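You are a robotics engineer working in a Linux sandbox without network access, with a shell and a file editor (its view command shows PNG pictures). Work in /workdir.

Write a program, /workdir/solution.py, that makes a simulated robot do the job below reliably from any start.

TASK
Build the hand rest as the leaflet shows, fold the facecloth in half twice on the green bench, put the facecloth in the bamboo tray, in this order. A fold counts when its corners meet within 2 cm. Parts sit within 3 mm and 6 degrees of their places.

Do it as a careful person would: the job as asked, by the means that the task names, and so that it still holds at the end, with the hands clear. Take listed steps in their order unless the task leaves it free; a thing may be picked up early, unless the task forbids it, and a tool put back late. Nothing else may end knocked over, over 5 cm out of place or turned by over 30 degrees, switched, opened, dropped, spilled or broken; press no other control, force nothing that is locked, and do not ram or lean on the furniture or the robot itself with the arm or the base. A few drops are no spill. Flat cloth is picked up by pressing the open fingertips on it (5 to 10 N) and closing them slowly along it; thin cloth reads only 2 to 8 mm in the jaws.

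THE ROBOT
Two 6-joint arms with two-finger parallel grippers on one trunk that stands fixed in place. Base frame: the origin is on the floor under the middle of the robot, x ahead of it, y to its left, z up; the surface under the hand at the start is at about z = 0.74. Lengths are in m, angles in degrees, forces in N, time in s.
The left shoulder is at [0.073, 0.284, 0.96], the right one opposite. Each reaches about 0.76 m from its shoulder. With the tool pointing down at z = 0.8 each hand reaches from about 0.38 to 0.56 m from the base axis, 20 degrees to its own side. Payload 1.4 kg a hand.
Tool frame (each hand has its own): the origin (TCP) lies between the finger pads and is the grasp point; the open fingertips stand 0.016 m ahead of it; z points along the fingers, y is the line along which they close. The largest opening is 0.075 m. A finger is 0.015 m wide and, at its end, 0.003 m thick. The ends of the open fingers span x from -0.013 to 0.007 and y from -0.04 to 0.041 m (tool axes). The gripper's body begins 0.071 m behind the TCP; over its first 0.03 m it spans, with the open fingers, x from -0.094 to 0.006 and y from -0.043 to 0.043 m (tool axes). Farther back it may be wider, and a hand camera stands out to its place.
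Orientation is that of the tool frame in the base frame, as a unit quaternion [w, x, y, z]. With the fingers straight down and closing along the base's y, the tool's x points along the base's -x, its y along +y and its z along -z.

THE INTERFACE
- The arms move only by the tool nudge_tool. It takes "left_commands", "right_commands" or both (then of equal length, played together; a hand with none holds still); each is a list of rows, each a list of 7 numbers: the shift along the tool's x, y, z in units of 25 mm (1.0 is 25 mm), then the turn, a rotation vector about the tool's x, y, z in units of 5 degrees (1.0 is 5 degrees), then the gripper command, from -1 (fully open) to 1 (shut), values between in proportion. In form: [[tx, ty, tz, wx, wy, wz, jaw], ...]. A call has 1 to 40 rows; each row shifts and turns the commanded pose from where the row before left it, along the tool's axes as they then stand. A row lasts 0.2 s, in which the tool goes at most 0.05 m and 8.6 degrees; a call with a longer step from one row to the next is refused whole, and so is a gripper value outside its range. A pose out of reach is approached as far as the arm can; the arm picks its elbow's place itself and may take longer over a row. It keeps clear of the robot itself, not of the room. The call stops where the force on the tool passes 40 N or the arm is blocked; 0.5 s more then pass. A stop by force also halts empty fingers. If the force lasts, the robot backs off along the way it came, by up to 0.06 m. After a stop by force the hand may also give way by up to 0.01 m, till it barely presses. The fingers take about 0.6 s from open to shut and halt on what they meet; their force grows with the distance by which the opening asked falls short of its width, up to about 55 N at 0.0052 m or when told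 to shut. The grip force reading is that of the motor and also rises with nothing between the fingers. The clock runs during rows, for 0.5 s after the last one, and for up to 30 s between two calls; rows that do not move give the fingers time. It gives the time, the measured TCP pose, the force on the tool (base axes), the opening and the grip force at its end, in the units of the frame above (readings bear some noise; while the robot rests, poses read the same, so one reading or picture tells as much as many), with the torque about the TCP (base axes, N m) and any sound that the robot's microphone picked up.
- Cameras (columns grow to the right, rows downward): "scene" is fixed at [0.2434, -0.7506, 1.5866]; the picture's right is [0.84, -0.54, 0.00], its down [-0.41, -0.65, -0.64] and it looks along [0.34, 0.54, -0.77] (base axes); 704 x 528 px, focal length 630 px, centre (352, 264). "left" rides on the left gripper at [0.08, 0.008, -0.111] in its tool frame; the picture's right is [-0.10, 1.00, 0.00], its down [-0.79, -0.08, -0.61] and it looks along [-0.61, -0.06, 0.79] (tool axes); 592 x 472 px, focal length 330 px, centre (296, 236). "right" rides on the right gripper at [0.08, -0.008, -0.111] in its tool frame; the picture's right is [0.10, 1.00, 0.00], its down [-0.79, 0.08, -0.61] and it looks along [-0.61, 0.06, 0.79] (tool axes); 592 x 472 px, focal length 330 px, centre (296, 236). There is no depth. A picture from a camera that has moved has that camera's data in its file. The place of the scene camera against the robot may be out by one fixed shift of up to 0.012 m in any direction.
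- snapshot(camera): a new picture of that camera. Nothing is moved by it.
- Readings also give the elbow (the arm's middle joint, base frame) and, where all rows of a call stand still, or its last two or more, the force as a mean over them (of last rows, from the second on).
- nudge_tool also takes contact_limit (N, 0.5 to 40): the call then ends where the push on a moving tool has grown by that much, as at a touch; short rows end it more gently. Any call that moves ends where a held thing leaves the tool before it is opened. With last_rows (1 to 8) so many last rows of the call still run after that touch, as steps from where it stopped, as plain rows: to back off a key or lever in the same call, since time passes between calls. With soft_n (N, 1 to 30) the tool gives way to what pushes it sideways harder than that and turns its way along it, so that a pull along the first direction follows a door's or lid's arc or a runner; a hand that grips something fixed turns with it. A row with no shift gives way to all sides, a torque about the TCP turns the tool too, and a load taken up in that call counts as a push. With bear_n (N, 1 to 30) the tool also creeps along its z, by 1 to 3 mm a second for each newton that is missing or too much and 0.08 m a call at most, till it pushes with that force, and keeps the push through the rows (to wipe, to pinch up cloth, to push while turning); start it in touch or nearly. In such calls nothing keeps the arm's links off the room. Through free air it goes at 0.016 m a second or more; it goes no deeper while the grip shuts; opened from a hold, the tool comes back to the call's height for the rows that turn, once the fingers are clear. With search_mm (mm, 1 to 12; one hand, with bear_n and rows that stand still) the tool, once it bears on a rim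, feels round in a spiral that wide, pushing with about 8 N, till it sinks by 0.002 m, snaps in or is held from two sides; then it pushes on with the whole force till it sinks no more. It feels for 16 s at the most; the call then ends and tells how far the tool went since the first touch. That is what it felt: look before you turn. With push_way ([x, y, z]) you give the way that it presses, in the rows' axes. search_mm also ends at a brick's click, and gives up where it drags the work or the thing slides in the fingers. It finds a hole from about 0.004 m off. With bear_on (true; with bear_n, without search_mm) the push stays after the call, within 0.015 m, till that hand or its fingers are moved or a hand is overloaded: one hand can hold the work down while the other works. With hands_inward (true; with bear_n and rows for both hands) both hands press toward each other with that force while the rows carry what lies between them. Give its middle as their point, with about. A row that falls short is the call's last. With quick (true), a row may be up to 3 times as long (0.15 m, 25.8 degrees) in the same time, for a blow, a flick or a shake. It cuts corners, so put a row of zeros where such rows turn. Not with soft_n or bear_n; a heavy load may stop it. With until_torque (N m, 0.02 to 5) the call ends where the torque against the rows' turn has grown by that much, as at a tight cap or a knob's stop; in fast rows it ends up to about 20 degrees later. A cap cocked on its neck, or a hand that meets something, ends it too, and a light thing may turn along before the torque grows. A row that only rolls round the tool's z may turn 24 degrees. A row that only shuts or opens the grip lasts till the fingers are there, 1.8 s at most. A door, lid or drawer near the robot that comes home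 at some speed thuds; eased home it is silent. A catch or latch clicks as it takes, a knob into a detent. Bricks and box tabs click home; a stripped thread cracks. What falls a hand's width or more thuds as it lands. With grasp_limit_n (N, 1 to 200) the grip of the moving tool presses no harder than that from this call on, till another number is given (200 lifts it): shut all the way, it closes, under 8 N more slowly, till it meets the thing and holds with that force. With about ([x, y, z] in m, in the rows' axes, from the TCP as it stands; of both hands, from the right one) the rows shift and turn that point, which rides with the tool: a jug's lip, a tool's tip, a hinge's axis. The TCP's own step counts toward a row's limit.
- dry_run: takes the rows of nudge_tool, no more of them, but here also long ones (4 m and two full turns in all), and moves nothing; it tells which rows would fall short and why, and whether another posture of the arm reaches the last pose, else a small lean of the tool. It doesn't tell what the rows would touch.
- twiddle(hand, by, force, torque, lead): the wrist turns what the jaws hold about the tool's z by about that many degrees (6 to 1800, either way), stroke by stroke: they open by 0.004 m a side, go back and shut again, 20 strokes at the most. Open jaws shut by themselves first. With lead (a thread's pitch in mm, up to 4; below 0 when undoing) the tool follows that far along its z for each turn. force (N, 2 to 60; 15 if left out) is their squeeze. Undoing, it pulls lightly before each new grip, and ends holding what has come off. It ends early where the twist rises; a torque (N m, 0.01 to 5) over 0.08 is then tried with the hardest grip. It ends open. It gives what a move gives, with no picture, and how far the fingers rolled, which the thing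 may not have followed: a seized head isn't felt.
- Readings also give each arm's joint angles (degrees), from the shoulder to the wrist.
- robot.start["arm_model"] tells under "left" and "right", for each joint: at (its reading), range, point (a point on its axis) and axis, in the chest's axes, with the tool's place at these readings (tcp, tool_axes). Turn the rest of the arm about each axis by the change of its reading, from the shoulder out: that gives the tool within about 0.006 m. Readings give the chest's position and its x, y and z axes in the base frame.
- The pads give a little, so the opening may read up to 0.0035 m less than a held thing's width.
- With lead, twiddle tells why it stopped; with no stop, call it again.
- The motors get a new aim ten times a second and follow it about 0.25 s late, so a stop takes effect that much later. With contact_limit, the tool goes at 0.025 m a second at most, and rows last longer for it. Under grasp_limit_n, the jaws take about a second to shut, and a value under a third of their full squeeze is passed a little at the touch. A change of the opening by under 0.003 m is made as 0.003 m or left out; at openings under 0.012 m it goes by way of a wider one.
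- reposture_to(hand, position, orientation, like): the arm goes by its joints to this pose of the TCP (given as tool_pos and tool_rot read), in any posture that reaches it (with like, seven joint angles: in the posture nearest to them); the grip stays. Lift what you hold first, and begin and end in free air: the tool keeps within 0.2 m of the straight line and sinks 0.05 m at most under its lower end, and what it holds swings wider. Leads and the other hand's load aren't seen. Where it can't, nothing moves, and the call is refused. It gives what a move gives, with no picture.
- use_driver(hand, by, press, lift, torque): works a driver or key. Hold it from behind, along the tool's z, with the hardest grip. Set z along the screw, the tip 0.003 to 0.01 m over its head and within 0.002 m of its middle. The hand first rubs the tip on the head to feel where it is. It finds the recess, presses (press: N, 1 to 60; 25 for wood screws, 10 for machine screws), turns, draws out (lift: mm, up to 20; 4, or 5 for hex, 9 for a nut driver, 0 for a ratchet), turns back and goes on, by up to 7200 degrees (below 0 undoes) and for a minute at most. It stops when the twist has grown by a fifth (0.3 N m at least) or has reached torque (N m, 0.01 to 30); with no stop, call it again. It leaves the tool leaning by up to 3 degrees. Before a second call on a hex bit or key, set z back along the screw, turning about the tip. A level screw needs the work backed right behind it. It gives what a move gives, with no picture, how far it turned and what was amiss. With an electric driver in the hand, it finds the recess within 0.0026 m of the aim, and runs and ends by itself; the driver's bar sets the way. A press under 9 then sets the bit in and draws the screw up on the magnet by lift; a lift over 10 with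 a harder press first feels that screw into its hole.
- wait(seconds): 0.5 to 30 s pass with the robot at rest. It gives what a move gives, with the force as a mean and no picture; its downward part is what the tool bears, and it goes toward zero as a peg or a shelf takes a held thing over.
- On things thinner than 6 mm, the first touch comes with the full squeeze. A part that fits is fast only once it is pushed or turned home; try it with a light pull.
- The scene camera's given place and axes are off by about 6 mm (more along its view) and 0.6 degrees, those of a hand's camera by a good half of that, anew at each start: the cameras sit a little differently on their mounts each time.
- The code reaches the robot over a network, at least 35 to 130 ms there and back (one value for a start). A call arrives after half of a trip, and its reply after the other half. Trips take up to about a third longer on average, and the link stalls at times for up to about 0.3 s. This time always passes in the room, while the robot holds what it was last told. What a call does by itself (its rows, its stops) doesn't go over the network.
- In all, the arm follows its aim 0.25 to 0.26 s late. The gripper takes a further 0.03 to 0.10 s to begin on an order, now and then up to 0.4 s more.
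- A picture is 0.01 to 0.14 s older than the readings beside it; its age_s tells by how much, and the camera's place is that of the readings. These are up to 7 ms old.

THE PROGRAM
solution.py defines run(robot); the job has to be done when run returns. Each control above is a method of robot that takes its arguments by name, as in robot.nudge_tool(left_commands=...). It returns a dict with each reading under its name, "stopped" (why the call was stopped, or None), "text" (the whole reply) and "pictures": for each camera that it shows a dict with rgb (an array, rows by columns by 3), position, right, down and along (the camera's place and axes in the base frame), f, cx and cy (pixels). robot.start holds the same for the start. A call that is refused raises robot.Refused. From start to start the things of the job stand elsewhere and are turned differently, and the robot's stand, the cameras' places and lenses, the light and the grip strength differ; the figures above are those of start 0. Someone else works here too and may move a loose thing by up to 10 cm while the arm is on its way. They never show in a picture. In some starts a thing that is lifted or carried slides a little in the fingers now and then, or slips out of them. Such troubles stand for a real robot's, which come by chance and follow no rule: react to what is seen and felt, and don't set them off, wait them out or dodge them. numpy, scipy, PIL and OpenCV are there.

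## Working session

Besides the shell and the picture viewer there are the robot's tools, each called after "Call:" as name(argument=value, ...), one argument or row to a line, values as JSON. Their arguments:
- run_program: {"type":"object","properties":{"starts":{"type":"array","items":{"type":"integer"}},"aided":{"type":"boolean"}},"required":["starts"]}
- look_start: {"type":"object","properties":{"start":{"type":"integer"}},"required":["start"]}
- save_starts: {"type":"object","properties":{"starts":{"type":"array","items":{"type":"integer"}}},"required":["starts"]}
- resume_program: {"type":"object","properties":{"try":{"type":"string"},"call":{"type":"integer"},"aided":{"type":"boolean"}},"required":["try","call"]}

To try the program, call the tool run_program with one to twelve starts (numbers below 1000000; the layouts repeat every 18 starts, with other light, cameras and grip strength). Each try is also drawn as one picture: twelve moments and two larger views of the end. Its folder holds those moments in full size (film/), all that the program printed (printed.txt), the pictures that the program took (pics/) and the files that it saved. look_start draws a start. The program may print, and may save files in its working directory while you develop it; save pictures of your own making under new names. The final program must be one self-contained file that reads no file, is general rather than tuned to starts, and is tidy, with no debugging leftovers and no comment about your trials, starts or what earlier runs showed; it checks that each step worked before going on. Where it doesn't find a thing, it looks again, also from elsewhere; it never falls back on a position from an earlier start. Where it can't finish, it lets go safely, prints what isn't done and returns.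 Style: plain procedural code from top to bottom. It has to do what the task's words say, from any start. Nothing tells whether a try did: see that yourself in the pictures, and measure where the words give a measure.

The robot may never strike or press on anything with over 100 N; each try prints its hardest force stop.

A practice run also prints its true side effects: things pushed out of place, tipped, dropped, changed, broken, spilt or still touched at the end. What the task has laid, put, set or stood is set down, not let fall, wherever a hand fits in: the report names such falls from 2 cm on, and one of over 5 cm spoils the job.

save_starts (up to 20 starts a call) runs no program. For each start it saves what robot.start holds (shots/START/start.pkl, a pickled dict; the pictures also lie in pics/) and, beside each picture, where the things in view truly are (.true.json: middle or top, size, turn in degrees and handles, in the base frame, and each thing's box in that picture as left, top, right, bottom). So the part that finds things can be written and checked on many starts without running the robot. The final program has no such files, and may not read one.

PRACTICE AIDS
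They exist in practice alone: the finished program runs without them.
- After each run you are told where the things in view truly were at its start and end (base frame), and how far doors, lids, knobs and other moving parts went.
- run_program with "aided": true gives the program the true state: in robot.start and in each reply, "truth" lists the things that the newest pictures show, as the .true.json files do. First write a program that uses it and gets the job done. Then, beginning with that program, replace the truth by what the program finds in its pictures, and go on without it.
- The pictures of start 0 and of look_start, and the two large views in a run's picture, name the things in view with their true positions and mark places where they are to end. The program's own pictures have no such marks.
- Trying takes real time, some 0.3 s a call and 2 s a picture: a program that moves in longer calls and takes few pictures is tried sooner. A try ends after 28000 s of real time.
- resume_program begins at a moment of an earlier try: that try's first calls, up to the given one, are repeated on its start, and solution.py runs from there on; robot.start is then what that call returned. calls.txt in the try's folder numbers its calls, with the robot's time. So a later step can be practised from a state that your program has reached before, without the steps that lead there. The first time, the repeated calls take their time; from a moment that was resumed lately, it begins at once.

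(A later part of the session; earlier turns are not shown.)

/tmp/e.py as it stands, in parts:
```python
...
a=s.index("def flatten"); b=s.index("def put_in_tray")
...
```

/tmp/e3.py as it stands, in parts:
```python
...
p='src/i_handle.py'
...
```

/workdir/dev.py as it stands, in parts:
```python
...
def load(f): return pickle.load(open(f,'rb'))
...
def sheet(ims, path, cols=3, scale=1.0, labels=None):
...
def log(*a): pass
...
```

```bash
cd /workdir && cat src/z_dev.py; cat exp/t20.py; cat exp/s3.py; cat exp/s1.py
```

```text
# ---------------------------------------------------------------- dev only
import pickle, time, os
np.set_printoptions(precision=4, suppress=True, linewidth=200)
NAME = {'leg': 'brass leg', 'bridge': 'walnut bridge', 'cushion': 'wrist cushion'}

def truth(name, key='centre'):
    return [t for t in S.get('truth') or [] if t['name'] == NAME.get(name, name) and key in t]

def tframe(t): return frame(turn(UP, t['yaw']), t['centre'])

def log(*a):
    with open('log.txt', 'a') as f: print(f"[{S['now']['t']:6.1f}]", *a, file=f)

def slim(r): return {k: v for k, v in r.items() if k not in ('pictures', 'truth', 'arm_model')}

class Spy:
    def __init__(self, robot):
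        self.r = robot; self.Refused = robot.Refused; self.start = robot.start; self.n = 0
        if 'arm_model' not in self.start:
            self.start = dict(self.start, arm_model=pickle.load(open('/workdir/shots/0/start.pkl', 'rb'))['arm_model'])
    def snapshot(self, camera):
        r = self.r.snapshot(camera=camera); self.n += 1
        if 'truth' in r: S['truth'] = r['truth']
        import inspect as _inspect
        tag = S.pop('tag', None) or [f.function for f in _inspect.stack(0)[1:] if f.function not in ('look', 'snap', '<listcomp>', '<dictcomp>')][0]
        keep = {k: S[k] for k in S if k not in ('robot', 'now', 'truth', 'arm', 'views')}
        p = dict(r['pictures'][camera]); p['rgb'] = np.asarray(p['rgb'], np.uint8)
        pickle.dump(dict(pic=p, cam=camera, tag=tag, truth=r.get('truth'), now=slim(S['now']), S=keep), open(f'snap_{self.n:03d}_{camera}_{tag}.pkl', 'wb'))
        return r
    def __getattr__(self, name):
        def call(**kw):
            r = getattr(self.r, name)(**kw)
            with open('calls.pkl', 'ab') as f: pickle.dump(dict(name=name, kw=kw, reply=slim(r), aim=dict(S['aim'])), f)
            return r
        return call

def snap(cam, tag=''):
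    S['tag'] = tag
    return S['robot'].snapshot(camera=cam)['pictures'][cam]

def dev_begin(robot):
    spy = Spy(robot); begin(spy); S['truth'] = robot.start.get('truth')

def show(tag, hand):
    r = S['now']
    D = inverse(S['aim'][hand]) @ pose(hand)
    log(f"{tag:10s} {hand[0]} p={here(hand)[:3,3] if 'x' in S else pose(hand)[:3,3]} err={((pose(hand)[:3,3]-S['aim'][hand][:3,3])*1000).round(1)} rot={np.degrees(rotvec(D[:3,:3])).round(1)} F={r[hand+'_contact_force']} open={r[hand+'_opening']} ff={r[hand+'_finger_force']} stop={r['stopped']}")

def mm(x): return (np.array(x) * [1000, 1000, 1000, 57.3, 57.3, 57.3][:len(x)]).round(1)

def in_tray(kind):
    t = truth('bamboo tray')
    if not t: return []
    T = tframe(t[0])
    return [(mm(apply(inverse(T), p['centre'])).tolist(), round(wrap(p['yaw'] - t[0]['yaw'], 180)), p.get('tilt')) for p in truth(kind)]

def off_truth(kind, T):
    t = truth('bamboo tray')
    if not t or not truth(kind): return ''
    mine = apply(inverse(tray()), T[:3, 3])
    return 'err ' + str(mm(min((mine - apply(inverse(tframe(t[0])), p['centre']) for p in truth(kind)), key=np.linalg.norm)))

def cloth():
    t = truth('facecloth')
    return t[0] if t else None

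def cshow(tag, cam='scene'):
    if not S.get('truth'): return
    snap(cam, tag); c = cloth()
    if c:
        C = np.array(c['own_corners'])
        log('TRUTH', tag, 'open', c.get('lies_open'), 'top', c.get('top_z'), (C * 1000).round().astype(int).tolist(), 'sides', (np.linalg.norm(C - np.roll(C, -1, 0), axis=1) * 1000).round().astype(int).tolist(), {k: v for k, v in c.items() if k not in ('name', 'box', 'corners', 'centre', 'top_z', 'own_corners', 'lies_open')} or '')
    return c

def prepare(robot):
    dev_begin(robot); start_filter(S['robot'].start)
    S.update(loose=[], glimpsed=[], mistaken=[], built={}, bamboo={}, bench=0, cloth=None, pulls=0)
    view = find_tray(S['robot'].start); note_parts(view); first = view['hand']
    note_bench(chart(view))
    park(first)
    meet_tray(other(first))
    return first

def log_cut(reply):
    import re
    why = re.findall(r'\(row \d+: ([^)]*)\)', reply['text'])[:1] or str(reply['stopped'])[:90]
    if 'force on the tool changed' not in str(why) and S.get('cut') != str(why)[:25] + str(int(reply['t'] / 8)):
        S['cut'] = str(why)[:25] + str(int(reply['t'] / 8)); log('  cut short:', why)

def revive(robot, folder, t=None):
    import glob
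    dev_begin(robot)
    rs = [pickle.load(open(f, 'rb')) for f in sorted(glob.glob('/workdir/runs/' + folder + '/snap_*'))]
    r = [r for r in rs if r['now']['t'] <= S['now']['t'] + 0.3][-1]
    S.update(r['S']); S['truth'] = r['truth']

def vlog(*a):
    if S.get('verbose'): log(*a)

def next_params():
    L = open('/workdir/exp/queue.txt').read().splitlines()
    open('/workdir/exp/queue.txt', 'w').write('\n'.join(L[1:]))
    P = eval('dict(' + L[0] + ')'); revive(P.pop('robot', None) or S['pending'], P['src']); log('PARAMS', L[0])
    return P

def box_log(c):
    log('BOX', mm(np.linalg.norm(box_of(c) - np.roll(box_of(c), 1, 0), axis=1)[:2]), round(c['area'], 4))

def dev_group():
    pass

def run(robot):
    hand = prepare(robot)
    S['until'] = 380; S['trials'] = True
    variants = [dict(width=0.062, deeper=0.018, tilt=16, sink=0.9, force=6),
                dict(width=0.066, deeper=0.018, tilt=21, sink=0.55, force=6),
                dict(width=0.05, deeper=0.0, tilt=23, sink=0.7, force=6)]
    k0 = int(os.getcwd().split('start')[-1].split('/')[0]) // 18 if 'start' in os.getcwd() else int(abs(robot.start['right_joint angles'][0]) * 10 + abs(S['x'][42]) * 1e4)
    log('CWD', os.getcwd(), k0)
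    try:
        cloth = fold_twice(survey())
        S['bench trial'] = True
        for k in range(7):
            if S['now']['t'] > 590 or outline_error(cloth, 2) > 0.02: break
            v = variants[(k // 2 + k0) % 3]; ALL_LAYERS.update(v)
            S['staged'] = [round(1000 * w) for w in np.linspace(v['width'], 0.013, 8)[[2, 4, 6]]] if k == 0 else []
            log('VARIANT', v['deeper'], v['tilt'])
            cloth = survey(stow(cloth)); cshow('tried')
    except (Unfinished, robot.Refused) as reason:
        log('FAILED', reason)
    except Exception:
        import traceback; log('FAILED', traceback.format_exc()[-700:])
# per-layer offsets through the bench trials
import re,glob,sys,numpy as np
for d in sorted(sum([glob.glob(f'/workdir/runs/{r}_start*') for r in sys.argv[1].split(',')],[])):
    on=0
    for l in open(d+'/log.txt'):
        w=l[9:].split()
        if not w: continue
        if w[0]=='tray' and on: break
        if w[0]=='TRUTH' and w[1] in('folded','pinched','raised','laid','opened','tried'):
            E=np.array(eval(re.search(r'\[\[.*?\]\]',l)[0]),float)
            if w[1]=='folded':
                F=E; b=E[:,2].argmin()
                # layer order: bottom, its fold-1 mate, the one across, top
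                order=np.argsort(E[:,2])
                if abs(order[0]-order[2])!=2: order=order[[0,1,3,2]]
            if on and on<=int(sys.argv[2]) and w[1] in ('pinched','laid','tried') and np.ptp(E[:,:2],axis=0).max()<60:
                s=np.linalg.norm((E-np.roll(E,1,0))[:,:2],axis=1).max()
                E=E[order]; print('    %-9s'%w[1][:6],' '.join('(%3d %3d %3d)'%tuple(e) for e in E-[*E[0,:2],740]),'sides %d'%s if w[1]=='tried' else '')
        if w[0]=='VARIANT':
            if not on: E=F[order]; print(d[-3:],'%-9s'%'start',' '.join('(%3d %3d %3d)'%tuple(e) for e in E-[*E[0,:2],740]),'sides %d'%np.linalg.norm((F-np.roll(F,1,0))[:,:2],axis=1).max(),w[1:])
            on+=1
# stow trials
import re,glob,sys,numpy as np
for d in sorted(sum([glob.glob(f'/workdir/runs/{r}_start*') for r in sys.argv[1].split(',')],[])):
    out=''; on=False
    for l in open(d+'/log.txt'):
        w=l[9:].split()
        if not w: continue
        if w[0]=='VARIANT': on=True; out+='\n   V%s/%s'%(w[1],w[2])
        if w[0]=='TRUTH' and w[1]=='folded': E=np.array(eval(re.search(r'\[\[.*?\]\]',l)[0]),float); first='%d'%np.linalg.norm(E[:,None,:2]-E[:,:2],axis=2).max()
        if not on: continue
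        if w[0]=='tray': out+='\n   REAL'
        if w[0]=='seize': out+=' sz'+re.sub(r'\s+',' ',l.split('seize')[1].replace('right','').replace('left','L').strip())
        if w[0]=='shut': out+=' z%s o%.1f'%(re.search(r'\[(.*?)\]',l[9:])[1].split()[2],1000*float(w[-1]))
        if w[0]=='UNDER': out+=' U%d'%w[1].count('3')
        if w[0]=='TRUTH' and w[1] in('raised','hang','laid','tried','stowed'):
            E=np.array(eval(re.search(r'\[\[.*?\]\]',l)[0]),float)
            out+=' %s:%s'%(w[1][0],(np.sort(E[:,2])-743).astype(int).tolist() if w[1]=='raised' else '%d'%np.linalg.norm(E[:,None]-E,axis=2).max() if w[1]=='hang' else '%d'%np.linalg.norm(E[:,None,:2]-E[:,:2],axis=2).max())
        if w[0]=='OUT': out+=' out'+w[1]
    if on: print(d[-3:],'all',first,out)
```

```bash
cd /workdir && python3 exp/s3.py 042 2; python3 exp/s1.py 042
```

```text
168 start     (  0   0   3) ( 13  -3   3) (  9   7  16) ( -4  -1  32) sides 15 ['0.018', '16']
    pinche    (  0   0  18) (  9  -2  40) ( 10   2  43) (  4   2  57) 
    laid      (  0   0  17) ( 11  -3  38) ( 11   2  42) (  5   2  56) 
    tried     (  0   0   3) ( 12  -6   4) ( 11  -6  15) ( -2 -24  27) sides 24
    pinche    (  0   0  17) (  3  -8  35) (  9  -1  45) ( -4  -5  47) 
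    laid      (  0   0  19) ( 16  11  34) ( 22  15  43) (  8  12  47) 
    tried     (  0   0  10) ( 24  13  11) ( 26  17  41) ( 17   1  45) sides 27
169 start     (  0   0   3) ( 13   6   9) ( 10  -2  12) (  2   8  23) sides 14 ['0.018', '16']
    pinche    (  0   0  22) ( 16  -7  25) (  6 -11  33) ( 11   1  50) 
    laid      (  0   0  23) ( 16  -3  25) (  6 -10  35) ( 12   3  52) 
    tried     (  0   0   3) ( 13   8   8) ( 10 -10   3) (  8 -12  20) sides 18
    pinche    (  0   0  23) ( 14  10  23) (  7  -1  31) (  0   3  62) 
    laid      (  0   0  22) ( 14  18  29) (  8  -1  30) (  1   5  62) 
    tried     (  0   0   3) ( 11  19   8) ( 15  -7   3) ( 12  -9  17) sides 26
170 start     (  0   0   3) (  6   6   9) (  6   7  15) (-16  -4  24) sides 24 ['0.018', '16']
    pinche    (  0   0  19) (  5   5  35) (  2   6  45) (-16   2  55) 
    laid      (  0   0  16) (  6   3  39) (  3   4  49) (-16   0  59) 
    tried     (  0   0   7) ( 16   4  19) ( 19   3  26) (  1  -7  37) sides 20
    pinche    (  0   0  20) ( 11  -8  46) ( 27  -5  51) (  3  -5  65) 
    laid      (  0   0  22) ( 11  -7  48) ( 27  -4  53) (  3  -3  67) 
    tried     (  0   0   5) ( 23  -9  23) ( 32  -8  24) ( 15 -15  43) sides 24
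176 start     (  0   0   3) ( 14   4   9) ( 13   0  14) ( -5  -1  20) sides 18 ['0.018', '16']
    pinche    (  0   0  18) ( 17   4  24) ( 22  10  29) (  7   1  43) 
    laid      (  0   0  19) ( 15   5  24) ( 21  12  31) (  7   0  45) 
    tried     (  0   0   3) ( 11   8   8) ( 17   7  14) (  0 -15  15) sides 27
    pinche    (  0   0  21) ( 14   2  23) ( 15  17  41) ( -5   5  37) 
    laid      (  0   0  18) ( 13   4  22) ( 16  17  39) ( -4   6  37) 
    tried     (  0   0   3) (  9  11   8) ( 14   2  14) ( -2 -25   5) sides 31
178 start     (  0   0   3) (  5   4   9) (  1  -2  23) (-14   0  20) sides 15 ['0.018', '16']
    pinche    (  0   0  18) ( 11  14  24) (  9   2  25) ( -7   6  60) 
    laid      (  0   0  19) ( 11  12  31) (  9   0  33) ( -7   6  67) 
    tried     (  0   0   3) ( 12 -10   8) ( 13 -22  11) ( -2 -26  18) sides 26
    pinche    (  0   0   3) (  7  16  24) (  4   3  28) (-15  10  59) 
    tried     (  0   0   3) ( -1 -24   7) (  2 -38  10) (-10 -38  20) sides 39
186 start     (  0   0   3) (  8   3   8) ( 14   6  14) ( -9   1  27) sides 23 ['0.018', '21']
    pinche    (  0   0   8) ( 12  -1  10) ( 20  -5  22) (  1   0  46) 
    laid      (  0   0  16) ( 10  -7  21) ( 13   4  26) (  1   3  58) 
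    tried     (  0   0  12) (  9  11  10) ( 15  10  21) (  0   9  47) sides 15
    pinche    (  0   0  20) ( 22  -5  30) ( 24   8  49) (  8  -3  57) 
    laid      (  0   0  24) ( 22  -4  35) ( 23  11  54) (  7   0  61) 
    tried     (  0   0   3) ( 18   9   7) ( 28  13  15) ( 13   9  43) sides 20
193 start     (  0   0   4) ( 10   2  10) (  4  -2  18) ( -9  -1  21) sides 13 ['0.018', '21']
    pinche    (  0   0  14) (  9  -1  21) (  4   3  37) ( -7   4  50) 
    laid      (  0   0  12) (  8  -4  25) (  0   1  44) (-10   2  56) 
    tried     (  0   0   3) ( 10   2  11) (  3 -13  16) ( -5 -21  18) sides 21
    pinche    (  0   0  12) ( 13   2  17) (  8  13  42) ( -5   5  59) 
    laid      (  0   0   5) ( 16   4  20) (  6   6  46) ( -8  -1  63) 
    tried     (  0   0   3) ( 12  -2  10) (  7 -23  13) (  3 -30  15) sides 30
194 start     (  0   0   3) ( 10   0  14) (  6   6  16) ( -8   4  21) sides 14 ['0.018', '21']
    pinche    (  0   0  18) ( 17   1  22) ( 19   1  29) (  5   3  45) 
    laid      (  0   0  27) ( 25  12  32) ( 25  12  40) ( 11  14  55) 
    tried     (  0   0   3) ( 16  10   5) ( 16  11  11) (  0  -3  28) sides 21
    pinche    (  0   0  39) ( 27  15  36) ( 24  20  43) (  4  10  65) 
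    laid      (  0   0  41) ( 28  20  38) ( 27  23  44) (  6  13  66) 
    tried     (  0   0   3) ( 25  25   7) ( 23  25  13) (  9  14  35) sides 35
196 start     (  0   0   3) ( 11   2   8) ( 20   3  15) ( -2   8  26) sides 22 ['0.018', '21']
    pinche    (  0   0  11) ( 14  -5  19) ( 22   0  36) ( -9  -3  31) 
    laid      (  0   0  20) ( 13  -5  28) ( 22   3  44) (-10  -2  40) 
    tried     (  0   0   3) ( 10   9   8) ( 20   5  14) ( -7  -9  18) sides 30
    pinche    (  0   0  10) ( 12  12  18) ( 19   5  20) (  6   5  52) 
    laid      (  0   0  12) ( 15  11  23) ( 21   6  28) (  8   8  58) 
    tried     (  0   0   3) (  7  12   7) ( 16   9  13) (  1  -9  21) sides 23
168 all 17 
   V0.018/16 sz41 40 z11.7 o9.0 U18 r:[63, 84, 87, 101] h:37 l:11 t:24
   V0.018/16 sz31 30 z10.8 o12.9 U18 r:[47, 67, 77, 79] h:32 l:26 t:31
169 all 14 
   V0.018/16 sz26 25 z8.6 o8.0 U7 r:[62, 65, 73, 90] h:30 l:16 t:20
   V0.018/16 sz26 25 z1.2 o9.0 U12 r:[59, 62, 65, 97] h:38 l:22 t:28
170 all 24 
   V0.018/16 sz36 35 z6.2 o9.0 U18 r:[60, 76, 86, 95] h:38 l:22 t:20
   V0.018/16 sz41 40 z11.7 o11.0 U18 r:[65, 90, 95, 109] h:45 l:27 t:32
   V0.018/21 sz31 30 z8. o10.7 U18 r:[52, 56, 83, 105] h:56 l:39 t:34
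   V0.018/21 sz26 25 z7.3 o8.7 U18 r:[8, 55, 82, 99] t:30
176 all 19 
   V0.018/16 sz21 20 z8.3 o8.1 U16 r:[62, 64, 72, 86] h:29 l:24 t:27
   V0.018/16 sz20 20 z-0.4 o8.9 U8 r:[56, 58, 72, 76] h:28 l:23 t:37
   V0.018/21 sz159 35 t:37
   V0.018/21 sz156 25 t:37
   V0.0/23 sz163 35 t:37
   V0.0/23 sz148 35 t:37
   V0.018/16 sz110 25 z4.9 o6.7 U9 r:[1, 55, 77, 83] t:29
178 all 19 
   V0.018/16 sz21 20 z3.6 o8.9 U15 r:[62, 70, 71, 105] h:42 l:18 t:26
   V0.018/16 sz21 20 z0. o12.6 U13 r:[0, 74, 77, 108] t:39
   V0.018/21 sz21 20 z-3.2 o11.8 U13 r:[0, 76, 88, 106] t:44
   V0.018/21 sz21 20 z-3.3 o9.6 U15 r:[0, 72, 76, 105] t:44
186 all 23 
   V0.018/21 sz41 40 z-0. o12.7 U18 r:[50, 54, 66, 88] h:39 l:13 t:18
   V0.018/21 sz48 40 z4.5 o10.1 U18 r:[61, 74, 93, 99] h:39 l:25 t:30
   V0.0/23 sz424 40 t:30
   V0.0/23 sz407 40 t:30
193 all 19 
   V0.018/21 sz11 10 z-1. o8.8 U0 r:[50, 57, 73, 85] h:34 l:18 t:27
   V0.018/21 sz11 10 z-6.9 o7.8 U0 r:[47, 58, 83, 99] h:49 l:24 t:30
   V0.0/23 sz26 25 z0.1 o6.2 t:31
194 all 18 
   V0.018/21 sz11 10 z-2.3 o8.8 U0 r:[56, 59, 66, 82] h:26 l:27 t:21
   V0.018/21 sz16 15 z4.1 o9.1 U18 r:[79, 81, 87, 106] h:35 l:35 t:35
   V0.0/23 sz96 25 z6.8 o5.9 t:43
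   V0.0/23 sz113 25 z5.7 o6.6 U18 r:[0, 52, 67, 85] t:40
   V0.018/16 sz69 25 z3.3 o10.5 U18 r:[67, 78, 86, 109] h:46 l:37 t:46
196 all 22 
   V0.018/21 sz16 15 z-3.2 o8.8 U0 r:[55, 63, 75, 81] h:32 l:32 t:30
   V0.018/21 sz21 20 z1.3 o8.8 U16 r:[53, 62, 66, 97] h:42 l:21 t:23
   V0.0/23 sz30 30 z1.2 o8.4 U18 r:[60, 64, 76, 76] h:23 l:20 t:21
   V0.0/23 sz2 0 z-1.8 o4.2 t:44
   V0.018/16 sz2 0 z0.2 o8.0 U0 r:[0, 4, 10, 17] t:66
```

```bash
cd /workdir && cat exp/s8.py; ls runs/042_start176 | tail -60 | tr '\n' ' '; grep -n "" runs/042_start176/log.txt | sed -n '/VARIANT/,$p' | head -50 | cut -c1-260
```

```text
exec(open('/workdir/dev.py').read())
ims=[];lab=[]
run=sys.argv[1]
for s in sys.argv[2:]:
    d=f'/workdir/runs/{run}_start{s}'
    t0=[float(l[1:7]) for l in open(d+'/log.txt') if 'VARIANT' in l][0]
    fs=[f for f in sorted(glob.glob(d+'/snap_*'))[-70:] if load(f)['now']['t']>t0]
    for tag in ('right_pinched','scene_hang','right_held','right_survey'):
        f=[f for f in fs if f.endswith(tag+'.pkl')]
        if not f: continue
        r=load(f[0]); im=r['pic']['rgb']
        if 'scene' in tag or 'survey' in tag:
            b=[q for q in r['truth'] if q['name']=='facecloth'][0]['box'] if 'scene' in tag else None
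            if b is None:
                _,v=recall(f[0]); u=project(v,cloth_in(chart(v))['middle'][None])[0]; cx,cy=u; R=80
            else: cx,cy=(b[0]+b[2])/2,(b[1]+b[3])/2; R=90
            M=np.array([[180/R,0,180-cx*180/R],[0,180/R,180-cy*180/R]]); im=cv2.warpAffine(im,M,(360,360),flags=cv2.INTER_CUBIC)
        else: im=cv2.resize(im[::-1,::-1][40:440,96:496],(360,360))
        ims.append(im); lab.append(s+' '+tag)
sheet(ims,'pics/a.png',4,1.0,lab)
snap_055_left_crease.pkl snap_056_scene_over.pkl snap_057_right_landing.pkl snap_058_scene_opened.pkl snap_059_left_survey.pkl snap_060_left_survey.pkl snap_061_scene_folded.pkl snap_062_right_hover.pkl snap_063_scene_stage.pkl snap_064_scene_stage.pkl snap_065_scene_stage.pkl snap_066_scene_pinched.pkl snap_067_right_pinched.pkl snap_068_right_take_packet.pkl snap_069_scene_raised.pkl snap_070_scene_hang.pkl snap_071_scene_laid.pkl snap_072_right_held.pkl snap_073_scene_opened.pkl snap_074_left_survey.pkl snap_075_left_survey.pkl snap_076_scene_tried.pkl snap_077_right_hover.pkl snap_078_scene_pinched.pkl snap_079_right_pinched.pkl snap_080_right_take_packet.pkl snap_081_scene_raised.pkl snap_082_scene_hang.pkl snap_083_scene_laid.pkl snap_084_right_held.pkl snap_085_scene_opened.pkl snap_086_left_survey.pkl snap_087_left_survey.pkl snap_088_scene_tried.pkl snap_089_right_hover.pkl snap_090_left_survey.pkl snap_091_left_survey.pkl snap_092_scene_tried.pkl snap_093_right_hover.pkl snap_094_left_survey.pkl snap_095_left_survey.pkl snap_096_scene_tried.pkl snap_097_right_hover.pkl snap_098_left_survey.pkl snap_099_left_survey.pkl snap_100_scene_tried.pkl snap_101_right_hover.pkl snap_102_left_survey.pkl snap_103_left_survey.pkl snap_104_scene_tried.pkl snap_105_right_hover.pkl snap_106_scene_pinched.pkl snap_107_right_pinched.pkl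 snap_108_right_take_packet.pkl snap_109_scene_raised.pkl snap_110_scene_opened.pkl snap_111_left_survey.pkl snap_112_left_survey.pkl snap_113_scene_tried.pkl solution.py 96:[ 311.9] VARIANT 0.018 16
97:[ 311.9]   stow left [142, 2, 36, 222] [-96.  35.  15.] 35
98:[ 311.9]   stow right [239, 53, 30, 66] [ -6.  20. -15.] 20
99:[ 320.6]   hold [-15.] 0 [-15.] 0
100:[ 320.6]   seize right 21 20
101:[ 326.6]   touched right [-0.2 -0.5 -0.2] 4.5
102:[ 329.0]    stage 55 [-0.2 -1.6 -1.8] [-2.2, -3.2, 5.9] 0.0555 18.0
103:[ 330.0]    stage 48 [ 0.9 -1.9 -3.7] [-1.8, -2.6, 6.1] 0.0481 18.0
104:[ 330.0] TRUTH stage open 0.28 top 0.777 [[563, -8, 762], [581, -7, 756], [582, -3, 751], [569, -8, 743]] sides [19, 6, 16, 20] 
105:[ 331.0]    stage 41 [ 2.9  4.4 -5.1] [-3.6, -2.9, 5.7] 0.04 18.6
106:[ 332.0]    stage 34 [ 4.1  6.4 -4.7] [2.7, -0.5, 4.5] 0.0337 19.8
107:[ 332.0] TRUTH stage open 0.27 top 0.777 [[567, 8, 762], [585, 7, 758], [587, 9, 752], [571, 6, 744]] sides [18, 7, 18, 19] 
108:[ 333.0]    stage 27 [ 4.2  5.5 -4.9] [1.5, -0.1, 4.7] 0.0274 20.8
109:[ 334.0]    stage 20 [ 3.8  3.2 -5.1] [0.8, 0.2, 6.1] 0.0196 21.5
110:[ 334.0] TRUTH stage open 0.26 top 0.784 [[565, 18, 764], [582, 11, 761], [583, 12, 755], [568, 13, 747]] sides [19, 6, 17, 18] 
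111:[ 335.8]   cut short: stopped in row 2 (right hand): the held thing left the tool; the commanded pose is now the
112:[ 335.8]    stage 13 [10.2  5.4  4.3] [0.3, 0.2, 0.0] 0.0126 23.1
113:[ 337.3]   shut right [ 9.1 27.7  8.3] [0.5, 1.0, 1.1] 0.0081
114:[ 338.8] TRUTH pinched open 0.25 top 0.8 [[576, 23, 783], [591, 32, 769], [586, 26, 764], [569, 22, 758]] sides [22, 9, 18, 26] 
115:[ 341.1]   UNDER 333333312333333333 0.0081
116:[ 341.1] TRUTH raised open 0.21 top 0.845 [[571, 35, 829], [586, 46, 815], [580, 37, 807], [563, 34, 805]] sides [23, 13, 17, 25] 
117:[ 341.1]   stow right [239, 53, 30, 66] [ -6.  20. -15.] 20
118:[ 345.4]   lifted 0.0081 False
119:[ 345.4] TRUTH hang open 0.13 top 0.985 [[447, 123, 970], [462, 136, 958], [456, 126, 949], [438, 122, 947]] sides [23, 15, 19, 25] 
120:[ 350.5]   laid 0.0078 [-8.1  1.9 -0.6]
121:[ 350.5] TRUTH laid open 0.24 top 0.804 [[567, 20, 785], [581, 32, 771], [575, 25, 764], [560, 20, 759]] sides [23, 12, 17, 27] 
122:[ 352.2] TRUTH opened open 0.28 top 0.78 [[572, -1, 759], [587, 21, 754], [580, 18, 749], [568, 10, 743]] sides [27, 9, 16, 20] 
123:[ 362.3]   survey left (0.0251, 0, array([0.4858, 0.0531]))
124:[ 362.3] TRUTH tried open 0.28 top 0.774 [[570, -4, 755], [587, 18, 754], [581, 19, 748], [570, 11, 743]] sides [28, 9, 14, 19] 
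125:[ 362.3] FIT 2 [155. 167.  18.] [19.6] [161.3 169.3]
126:[ 362.3] VARIANT 0.018 16
127:[ 362.3]   stow left [144, 0, 32, 223] [-97.  40.  15.] 40
128:[ 362.3]   stow right [239, 58, 30, 67] [ -7.  25. -15.] 25
129:[ 371.0]   hold [-20.4] -6 [-14.7] -1
130:[ 371.0]   seize right 20 20
131:[ 377.0]   touched right [1.1 0.8 0.8] 2.6
132:[ 379.6]    stage 55 [-1.1 -1.1 -2.3] [-0.8, -2.5, 4.9] 0.0548 17.7
133:[ 380.6]    stage 48 [-0.3 -2.  -4.5] [-1.4, -2.7, 5.6] 0.0477 17.5
134:[ 381.5]    stage 41 [-0.6  1.9 -6.6] [-1.8, -3.1, 5.7] 0.04 17.7
135:[ 382.5]    stage 34 [ 0.2  2.6 -6.4] [-0.3, -1.9, 5.9] 0.0329 18.5
136:[ 383.5]    stage 27 [ 1.   1.9 -6.9] [2.2, -1.0, 6.7] 0.0274 18.9
137:[ 384.7]    stage 20 [ 1.3  2.2 -6.6] [4.4, 0.5, 6.9] 0.0196 19.2
138:[ 385.8]    stage 13 [ 2.   0.8 -7.7] [0.6, -1.6, 6.4] 0.0141 19.3
139:[ 386.7]   shut right [-4.2 25.1 -0.4] [3.5, 1.2, 7.9] 0.0089
140:[ 388.7] TRUTH pinched open 0.24 top 0.797 [[561, 34, 777], [581, 46, 781], [580, 31, 763], [566, 29, 761]] sides [24, 23, 14, 17] 
141:[ 390.8]   UNDER 222222222333333332 0.0089
142:[ 390.8] TRUTH raised open 0.22 top 0.835 [[548, 44, 815], [568, 57, 819], [566, 39, 801], [553, 38, 799]] sides [24, 26, 13, 18] 
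143:[ 390.8]   stow right [239, 53, 30, 66] [ -7.  20. -15.] 20
144:[ 394.6]   lifted 0.0089 False
145:[ 394.6] TRUTH hang open 0.14 top 0.988 [[407, 89, 966], [427, 102, 968], [423, 84, 951], [411, 85, 952]] sides [24, 25, 12, 15] 
```

```bash
cd /workdir && cat > exp/s8.py <<'EOF'
exec(open('/workdir/dev.py').read())
ims=[];lab=[]
run=sys.argv[1]
for s in sys.argv[2:]:
    d=f'/workdir/runs/{run}_start{s}'
    t0=[float(l[1:7]) for l in open(d+'/log.txt') if 'VARIANT' in l][0]
    fs=[f for f in sorted(glob.glob(d+'/snap_*'))[-90:] if load(f)['now']['t']>t0-1]
    for tag in ('scene_folded','scene_pinched','scene_hang','scene_laid','scene_opened','right_pinched','right_held','scene_tried'):
        f=[f for f in fs if f.endswith(tag+'.pkl')]
        if not f: continue
        r=load(f[0]); im=r['pic']['rgb']; p=r['pic']
        if 'scene' in tag:
            c=[q for q in r['truth'] if q['name']=='facecloth']
            if not c: continue
            P=np.array(c[0]['own_corners']).mean(0)*0.6+0.4*np.array(c[0]['centre'])-np.array(p['position'])
            cx,cy=p['cx']+p['f']*(P@p['right'])/(P@p['along']),p['cy']+p['f']*(P@p['down'])/(P@p['along']); R=65
            M=np.array([[180/R,0,180-cx*180/R],[0,180/R,180-cy*180/R]]); im=cv2.warpAffine(im,M,(360,360),flags=cv2.INTER_CUBIC)
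        else: im=cv2.resize(im[::-1,::-1][40:440,96:496],(360,360))
        ims.append(im); lab.append(s+' '+tag)
sheet(ims,'pics/a.png',4,1.0,lab)
EOF
rm -f pics/a.png; python3 exp/s8.py 042 176 193
```

```text
(no output)
```

View /workdir/pics/a.png

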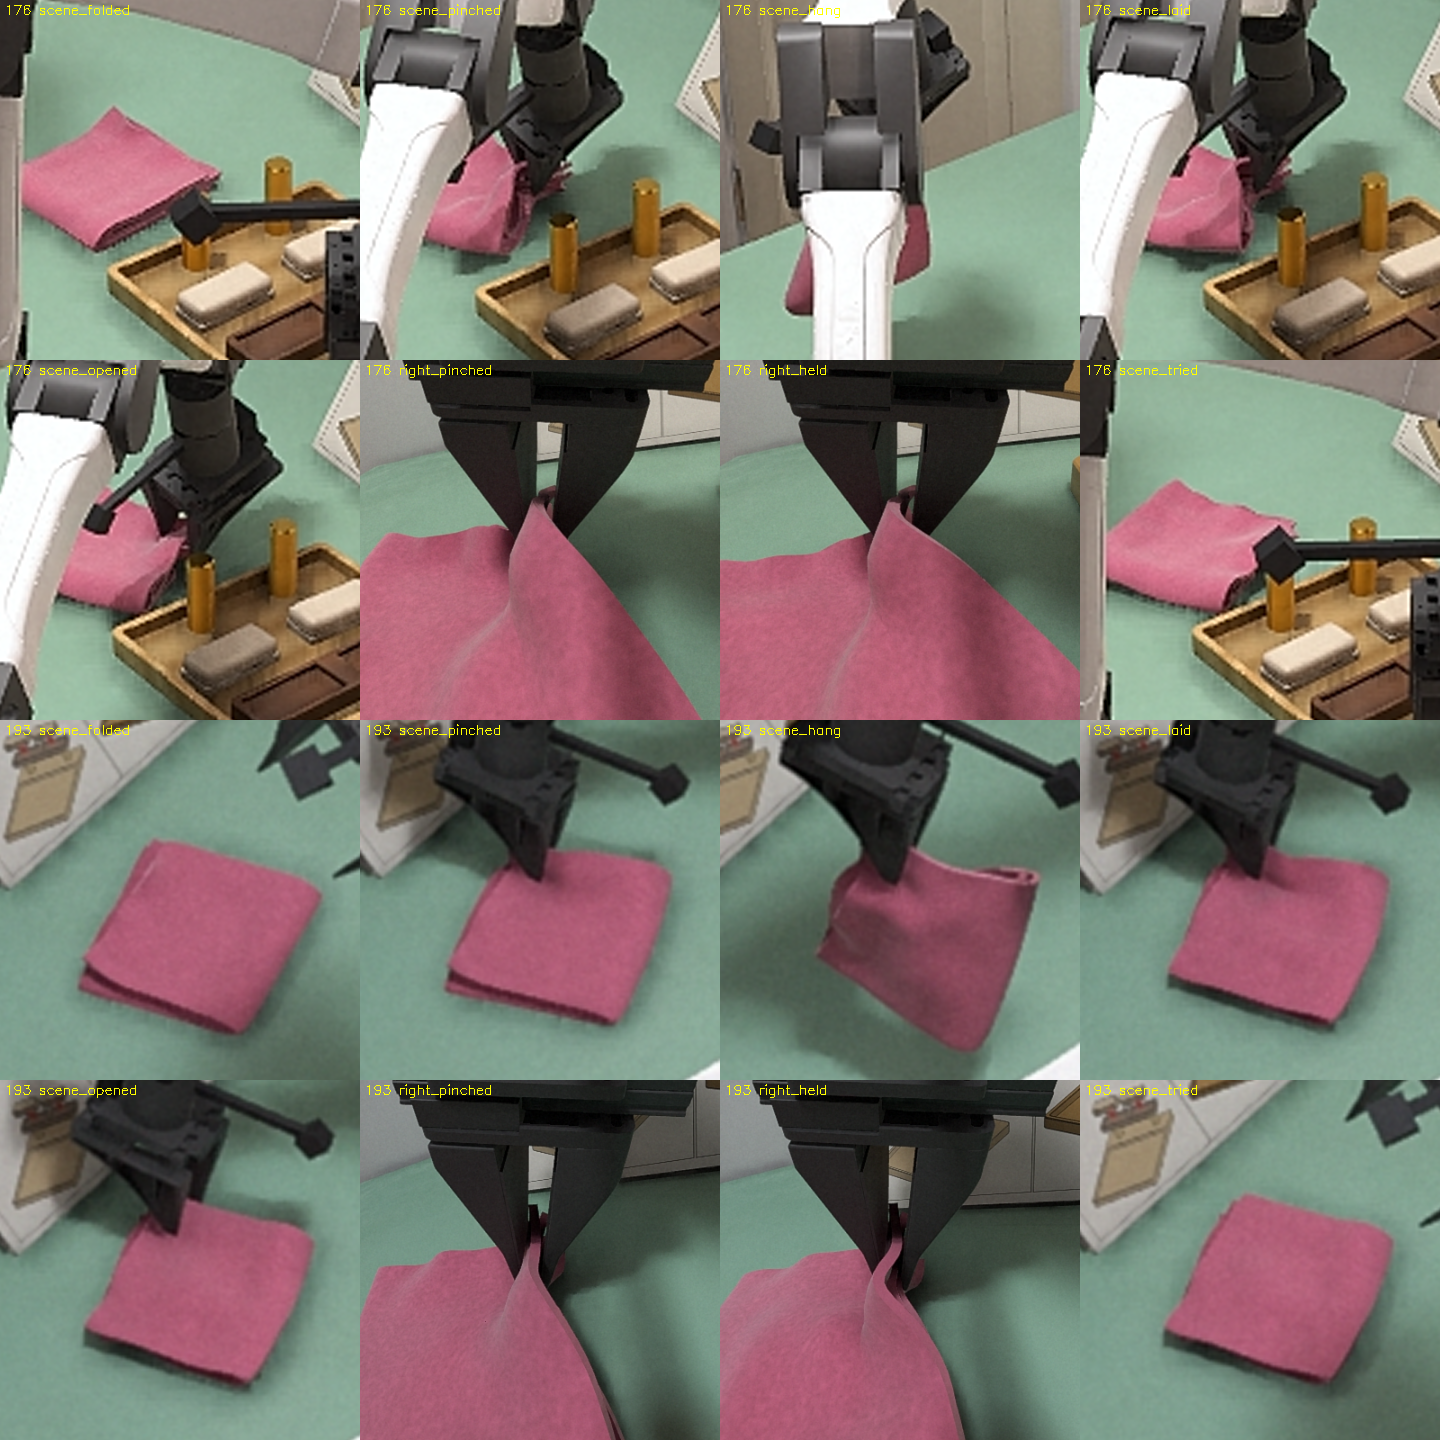

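```bash
cd /workdir && cat exp/s7.py; cat dev.py | head -40; cat src/c_things.py | head -60; cat src/f_reach.py
```

```text
exec(open('/workdir/exp/mock.py').read())
import time
for s,f in sorted(load('exp/packets.pkl').items()):
    r,v=recall(f); cl=cloth_in(chart(v)); co=box_of(cl); t=time.time()
    print(s,'corner',co[1][:2].round(2),'well',well()[:2,3].round(2),round(heading_of(well()[:3,0])),'rest',rest_box()[0][:2,3].round(2))
    print('   ',[round(stowing_cost(h,cl)) for h in HANDS],round(time.time()-t,1))
import glob, pickle, json, sys, os
src=''.join(open(f).read() for f in sorted(glob.glob('/workdir/src/[a-y]_*.py')))
exec(compile(src,'lib','exec'))
np.set_printoptions(precision=4, suppress=True, linewidth=200)
def load(f): return pickle.load(open(f,'rb'))
def start(s): return load(f'/workdir/shots/{s}/start.pkl')
class _R: pass
_r=_R(); _r.start=start(0); begin(_r); start_filter(_r.start)
def sheet(ims, path, cols=3, scale=1.0, labels=None):
    h=max(i.shape[0] for i in ims); w=max(i.shape[1] for i in ims)
    rows=(len(ims)+cols-1)//cols
    M=np.zeros((rows*h,cols*w,3),np.uint8)
    for k,i in enumerate(ims):
        if i.ndim==2: i=np.dstack([i]*3)
        M[(k//cols)*h:(k//cols)*h+i.shape[0],(k%cols)*w:(k%cols)*w+i.shape[1]]=i
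        if labels: cv2.putText(M,str(labels[k]),((k%cols)*w+4,(k//cols)*h+int(14/scale)),cv2.FONT_HERSHEY_SIMPLEX,0.45/scale,(255,255,0),max(1,int(1/scale)))
    if scale!=1: M=cv2.resize(M,None,fx=scale,fy=scale,interpolation=cv2.INTER_AREA if scale<1 else cv2.INTER_CUBIC)
    cv2.imwrite(path,M[...,::-1])
def tframe(t): return frame(turn(UP,t['yaw']), t['centre'])
def things(r,name): return [t for t in r['truth'] if t['name']==name and 'centre' in t]
def rview(r):
    S['now']=r['now']
    return view_of(r['pic']) if r['cam']=='scene' else hand_view(r['cam'],r['pic'])
def restart(s):
    st=start(s) if isinstance(s,int) else s
    _r.start=st; begin(_r); start_filter(st)
def draw(v, items, k=2, rows=None, mask=False):
    im=cv2.resize(v['rgb'],None,fx=k,fy=k,interpolation=cv2.INTER_CUBIC)
    if mask:
        cs,_=cv2.findContours(cv2.resize(v['free'],None,fx=k,fy=k,interpolation=cv2.INTER_NEAREST),cv2.RETR_LIST,cv2.CHAIN_APPROX_NONE); cv2.drawContours(im,cs,-1,(255,0,255),1)
    for it in items:
        X,u,a,b=seen_edges(v,it[0],it[1],it[2] if len(it)>2 else [])
        for q in u: cv2.circle(im,tuple(np.round(((q+0.5)*k-0.5)*16).astype(int)),int(16*max(1,k/2)),it[3] if len(it)>3 else (0,60,255),-1,cv2.LINE_AA,4)
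    return im[:int(rows*k)] if rows else im
NAME={'brass leg':'leg','walnut bridge':'bridge','wrist cushion':'cushion'}
def calls(d):
    out=[]
    with open(d+'/calls.pkl','rb') as f:
        try:
            while True: out.append(pickle.load(f))


# ---------------------------------------------------------------- the kit (each frame in the middle of its part)

BENCH_Z = 0.74
TRAY_SIZE = (0.235, 0.286, 0.022)
WELL_SIZE, WELL_MIDDLE, WELL_FLOOR = (0.219, 0.209), (0.0, -0.031), -0.004
HOLES, HOLE_WIDTH = ((-0.0697, 0.1105), (0.0697, 0.1105)), 0.0243
POCKETS, POCKET_SIZE = ((-0.0507, 0.0), (0.0507, 0.0)), (0.0813, 0.0396)
SIZE = dict(leg=(0.0228, 0.0228, 0.070), bridge=(0.198, 0.0495, 0.019), cushion=(0.080, 0.038, 0.024))

TRAY_EDGES = join(
    edge(ring(TRAY_SIZE[:2], 0.0115, 0.0099)), edge(ring((0.234, 0.2855), 0.0115, -0.011), facing=1),
    edge(ring(WELL_SIZE, 0.006, 0.0098, WELL_MIDDLE), bright=1),
    *[edge(ring((HOLE_WIDTH, HOLE_WIDTH), HOLE_WIDTH / 2, 0.0095, hole), bright=1) for hole in HOLES])
TOP_EDGES = dict(bridge=join(*[edge(ring(POCKET_SIZE, 0.0, 0.008, pocket, 0.003), bright=1) for pocket in POCKETS]),
                 cushion=edge(ring(SIZE["cushion"][:2], 0.003, -0.007, step=0.003), facing=1, bright=-1))


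def body(size, layers):
    """Points on a convex part, from its layers: height, inset and corner radius."""
    angles = [way(a) for a in np.arange(0, 360, 10) + 5]
    return np.array([np.sign(d) * [size[0] / 2 - inset - r, size[1] / 2 - inset - r, 0] + r * d + z * UP
                     for z, inset, r in layers for d in angles])


SURFACE = dict(
    leg=body(SIZE["leg"], [(s * z, inset, 0.0114 - inset) for s in (-1, 1) for z, inset in ((0.035, 0.0015), (0.0335, 0))]),
    bridge=body(SIZE["bridge"], [(-0.0095, 0, 0.005), (0.0088, 0, 0.005), (0.0095, 0.0007, 0.0043)]),
    cushion=body(SIZE["cushion"], [(-0.0115, 0.0002, 0.003), (-0.007, 0, 0.003), (0.006, 0.0006, 0.006),
                                   (0.009, 0.0015, 0.005), (0.011, 0.004, 0.003), (0.0117, 0.007, 0.0)]))


def edges_of(kind, squeeze=1.0):
    """The edges of a part as a function of the eye's place; squeeze: the share of its width left in a grip."""
    scale = np.array([1.0, squeeze, 1.0])

    def edges(eye):
        outline = silhouette(SURFACE[kind] * scale, eye, 0.002 if kind == "leg" else 0.003)
        if kind in TOP_EDGES and eye[2] > 0.02:
            return join(outline, dict(TOP_EDGES[kind], p=TOP_EDGES[kind]["p"] * scale))
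        return outline
    return edges


# The places in the order of the leaflet: the part, its middle in the tray's frame and how deep it sinks in.
SEATS = [("leg", (*HOLES[0], 0.031), 0.015), ("leg", (*HOLES[1], 0.031), 0.015), ("bridge", (0.0, HOLES[0][1], 0.065), 0.0105),
         ("cushion", (POCKETS[0][0], HOLES[0][1], 0.081), 0.0055), ("cushion", (POCKETS[1][0], HOLES[0][1], 0.081), 0.0055)]
TRAY_BOXES = [((0, 0.108, 0), (0.235, 0.070, 0.022)), ((0, -0.139, 0), (0.235, 0.008, 0.022)), ((0, 0, -0.0075), (0.235, 0.286, 0.007)),
              ((-0.1135, 0, 0), (0.008, 0.286, 0.022)), ((0.1135, 0, 0), (0.008, 0.286, 0.022))]
REST_BOX = ((0.0, HOLES[0][1], 0.041), (*SIZE["bridge"][:2], 0.104))


# ---------------------------------------------------------------- moving among things

def box_points(low, high, step):
    grid = np.stack(np.meshgrid(*[np.linspace(a, b, int((b - a) / step) + 2) for a, b in zip(low, high)]), -1).reshape(-1, 3)
    return grid[(np.isclose(grid, low) | np.isclose(grid, high)).any(1)]


FINGER_POINTS = np.vstack([FINGER_OUT[:1], FINGER_IN[:2], walk(FINGER_OUT, 0.008)[0], walk(FINGER_IN, 0.008)[0]])
BODY_POINTS = np.vstack([box_points((-0.094, -0.055, -0.10), (0.008, 0.055, -0.071), 0.022),
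                         box_points((-0.08, -0.036, -0.21), (-0.008, 0.036, -0.13), 0.04),
                         box_points((0.03, -0.025, -0.135), (0.10, 0.025, -0.095), 0.03)])


def gripper_points(width):
    finger = FINGER_POINTS + [0, width / 2, 0]
    return np.vstack([finger, finger * [1, -1, 1], BODY_POINTS])


OPEN_GRIPPER = gripper_points(MAX_OPENING)


def slack(hand, T, width=MAX_OPENING):
    """Degrees left to the nearest joint stop; a nearly straight arm and the robot's own stand count as stops."""
    arm, (q, stretch), points = S["arm"][hand], joints(hand, T), apply(T, gripper_points(width))
    q = q - np.degrees(S["x"][ARM[hand]][JOINTS]) * [arm["sign"], 1, 1, 1, arm["sign"], arm["sign"]]
    stand = np.maximum(np.maximum(points[:, 0] - 0.167, points[:, 2] - 0.877), np.abs(points[:, 1]) - 0.425).min()
    column = np.linalg.norm(points[:, :2] - arm["base"][:2], axis=1).min() - 0.078
    elbow = 150 + 16 * ramp(T[2, 3], 0.9, 0.84) - q[2]
    return min((q - arm["range"][:, 0]).min(), (arm["range"][:, 1] - q).min(), elbow, 1000 * min(stretch - 0.008, stand, column))


def within_reach(hand, T):
    """T, with the tool leaning outward as little as the arm needs to get there."""
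    axis = way(heading_of(T[:3, 3] - S["arm"][hand]["base"]) - 90)
    options = [frame(turn(axis, lean) @ T[:3, :3], T[:3, 3]) for lean in range(0, 43, 3)]
    return max(options, key=lambda P: min(slack(hand, P), 3.0))


def rest_box():
    """The room that the finished hand rest takes up."""
    return tray() @ frame(np.eye(3), REST_BOX[0]), REST_BOX[1]


def obstacles(but=None):
    if not S["bamboo"]:
        return []
    parts = [rest_box()] if len(S["built"]) == len(SEATS) else part_boxes(but)
    return parts + [(tray() @ frame(np.eye(3), middle), size) for middle, size in TRAY_BOXES]


def gap_to(points, B, size):
    gap = np.abs((points - B[:3, 3]) @ B[:3, :3]) - np.array(size) / 2
    return (np.linalg.norm(np.maximum(gap, 0), axis=1) + np.minimum(gap.max(1), 0)).min()


def clearance(points, boxes):
    """The least distance from these points to the boxes and the bench."""
    return min([points[:, 2].min() - BENCH_Z] + [gap_to(points, *box) for box in boxes])


def go(hand, *goals, **options):
    """Straight legs to true poses."""
    return move(hand, *[reading_for(hand, goal) for goal in goals], **options)


def travel(hand, goal, load=None, width=None, speed=0.2, but=None):
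    """Rise as little as is needed to clear everything, swing over, and come down to goal."""
    boxes, points = obstacles(but), gripper_points(max(S["jaw"][hand], opening(hand), width or 0))
    if S["cloth"]:
        boxes.append((frame(np.eye(3), S["cloth"]["middle"]), (0.36, 0.36, 0.07)))
    points = points if load is None else np.vstack([points, load])
    for _ in range(3):
        start, sag = here(hand), max((S["aim"][hand] - pose(hand))[2, 3], 0)
        for height in np.arange(min(start[2, 3], goal[2, 3]), 1.2, 0.01):
            A, B = (within_reach(hand, shifted(T, UP * (height - T[2, 3]))) if height > T[2, 3] else T for T in (start, goal))
            path = sweep(hand, A, B)
            checks = [blend(P, Q, s) for P, Q in zip([A] + path, path) for s in (0, 0.5, 1)]
            if all(clearance(apply(T, points), boxes) > 0.014 + sag for T in checks):
                break
        A, B = reading_for(hand, A), reading_for(hand, B)
        if height > start[2, 3] and width and start[2, 3] < BENCH_Z + 0.06:
            move(hand, A, speed=speed)
        reply = move(hand, *[A][:int(height > start[2, 3])], *sweep(hand, A, B), speed=speed, width=width)
        if not (reply["short"] or reply["stopped"]) or np.linalg.norm(pose(hand)[:3, 3] - B[:3, 3]) < 0.02:
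            return go(hand, goal, speed=speed) if height > goal[2, 3] else reply
    return reply


def correct(hand, goal):
    """Add what the soft arm still lacks of goal to its command."""
    miss = offset(pose(hand), reading_for(hand, goal))
    return move(hand, S["aim"][hand] @ nudge(miss), speed=0.06)


def settle(hand, goal, within=0.0012, tries=3):
    for _ in range(tries):
        miss = offset(here(hand), goal)
        if np.linalg.norm(miss[:3]) + 0.04 * np.linalg.norm(miss[3:]) < within or correct(hand, goal)["stopped"]:
            break


def ease_off(hand):
    """Take the push off what the hand bears on: a stop on touch sets its command to where it is."""
    for _ in range(3):
        if move(hand, shifted(S["aim"][hand], -0.008 * UP), speed=0.02, contact_limit=0.5)["stopped"]:
            break


def rise(hand, height, speed=0.08):
    """Lift straight up by at least about this much."""
    top = pose(hand)[2, 3] + height
    for _ in range(4):
        if pose(hand)[2, 3] < top - 0.006:
            reply = move(hand, shifted(S["aim"][hand], (top - pose(hand)[2, 3]) * UP), speed=speed)
            if reply["stopped"] or reply["short"]:
                break


def vantage(hand, target, distance, swing=0.0):
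    """A pose from which the hand's camera sees target above the fingers, or as near to one as the arm gets."""
    base, options = S["arm"][hand]["base"], []
    for more in np.arange(0, 0.3, 0.03):
        for pitch in range(-20, 45, 5):
            T = down_pose([0, 0, 0], heading_of(target - base) + swing, pitch)
            T = shifted(T, target - apply(T @ S["mount"][hand], (distance + more) * unit([0, -0.27, 1])))
            room = min(slack(hand, T) - 8, 500 * (np.linalg.norm((T[:3, 3] - base)[:2]) - 0.16), 500 * (T[0, 3] - 0.16))
            options.append((abs(pitch) + 300 * more - 20 * min(room, 0), T))
    return min(options, key=lambda option: option[0])[1]


def parking(hand):
    base = S["arm"][hand]["base"]
    heading = 45 * np.sign(base[1])
    return down_pose(base * [1, 1, 0] + 0.24 * way(heading) + 0.97 * UP, heading)


def park(hand):
    if np.linalg.norm(here(hand)[:3, 3] - parking(hand)[:3, 3]) > 0.04:
        travel(hand, parking(hand), width=MAX_OPENING, speed=0.25)


def other(hand):
    return HANDS[1 - HANDS.index(hand)]
```

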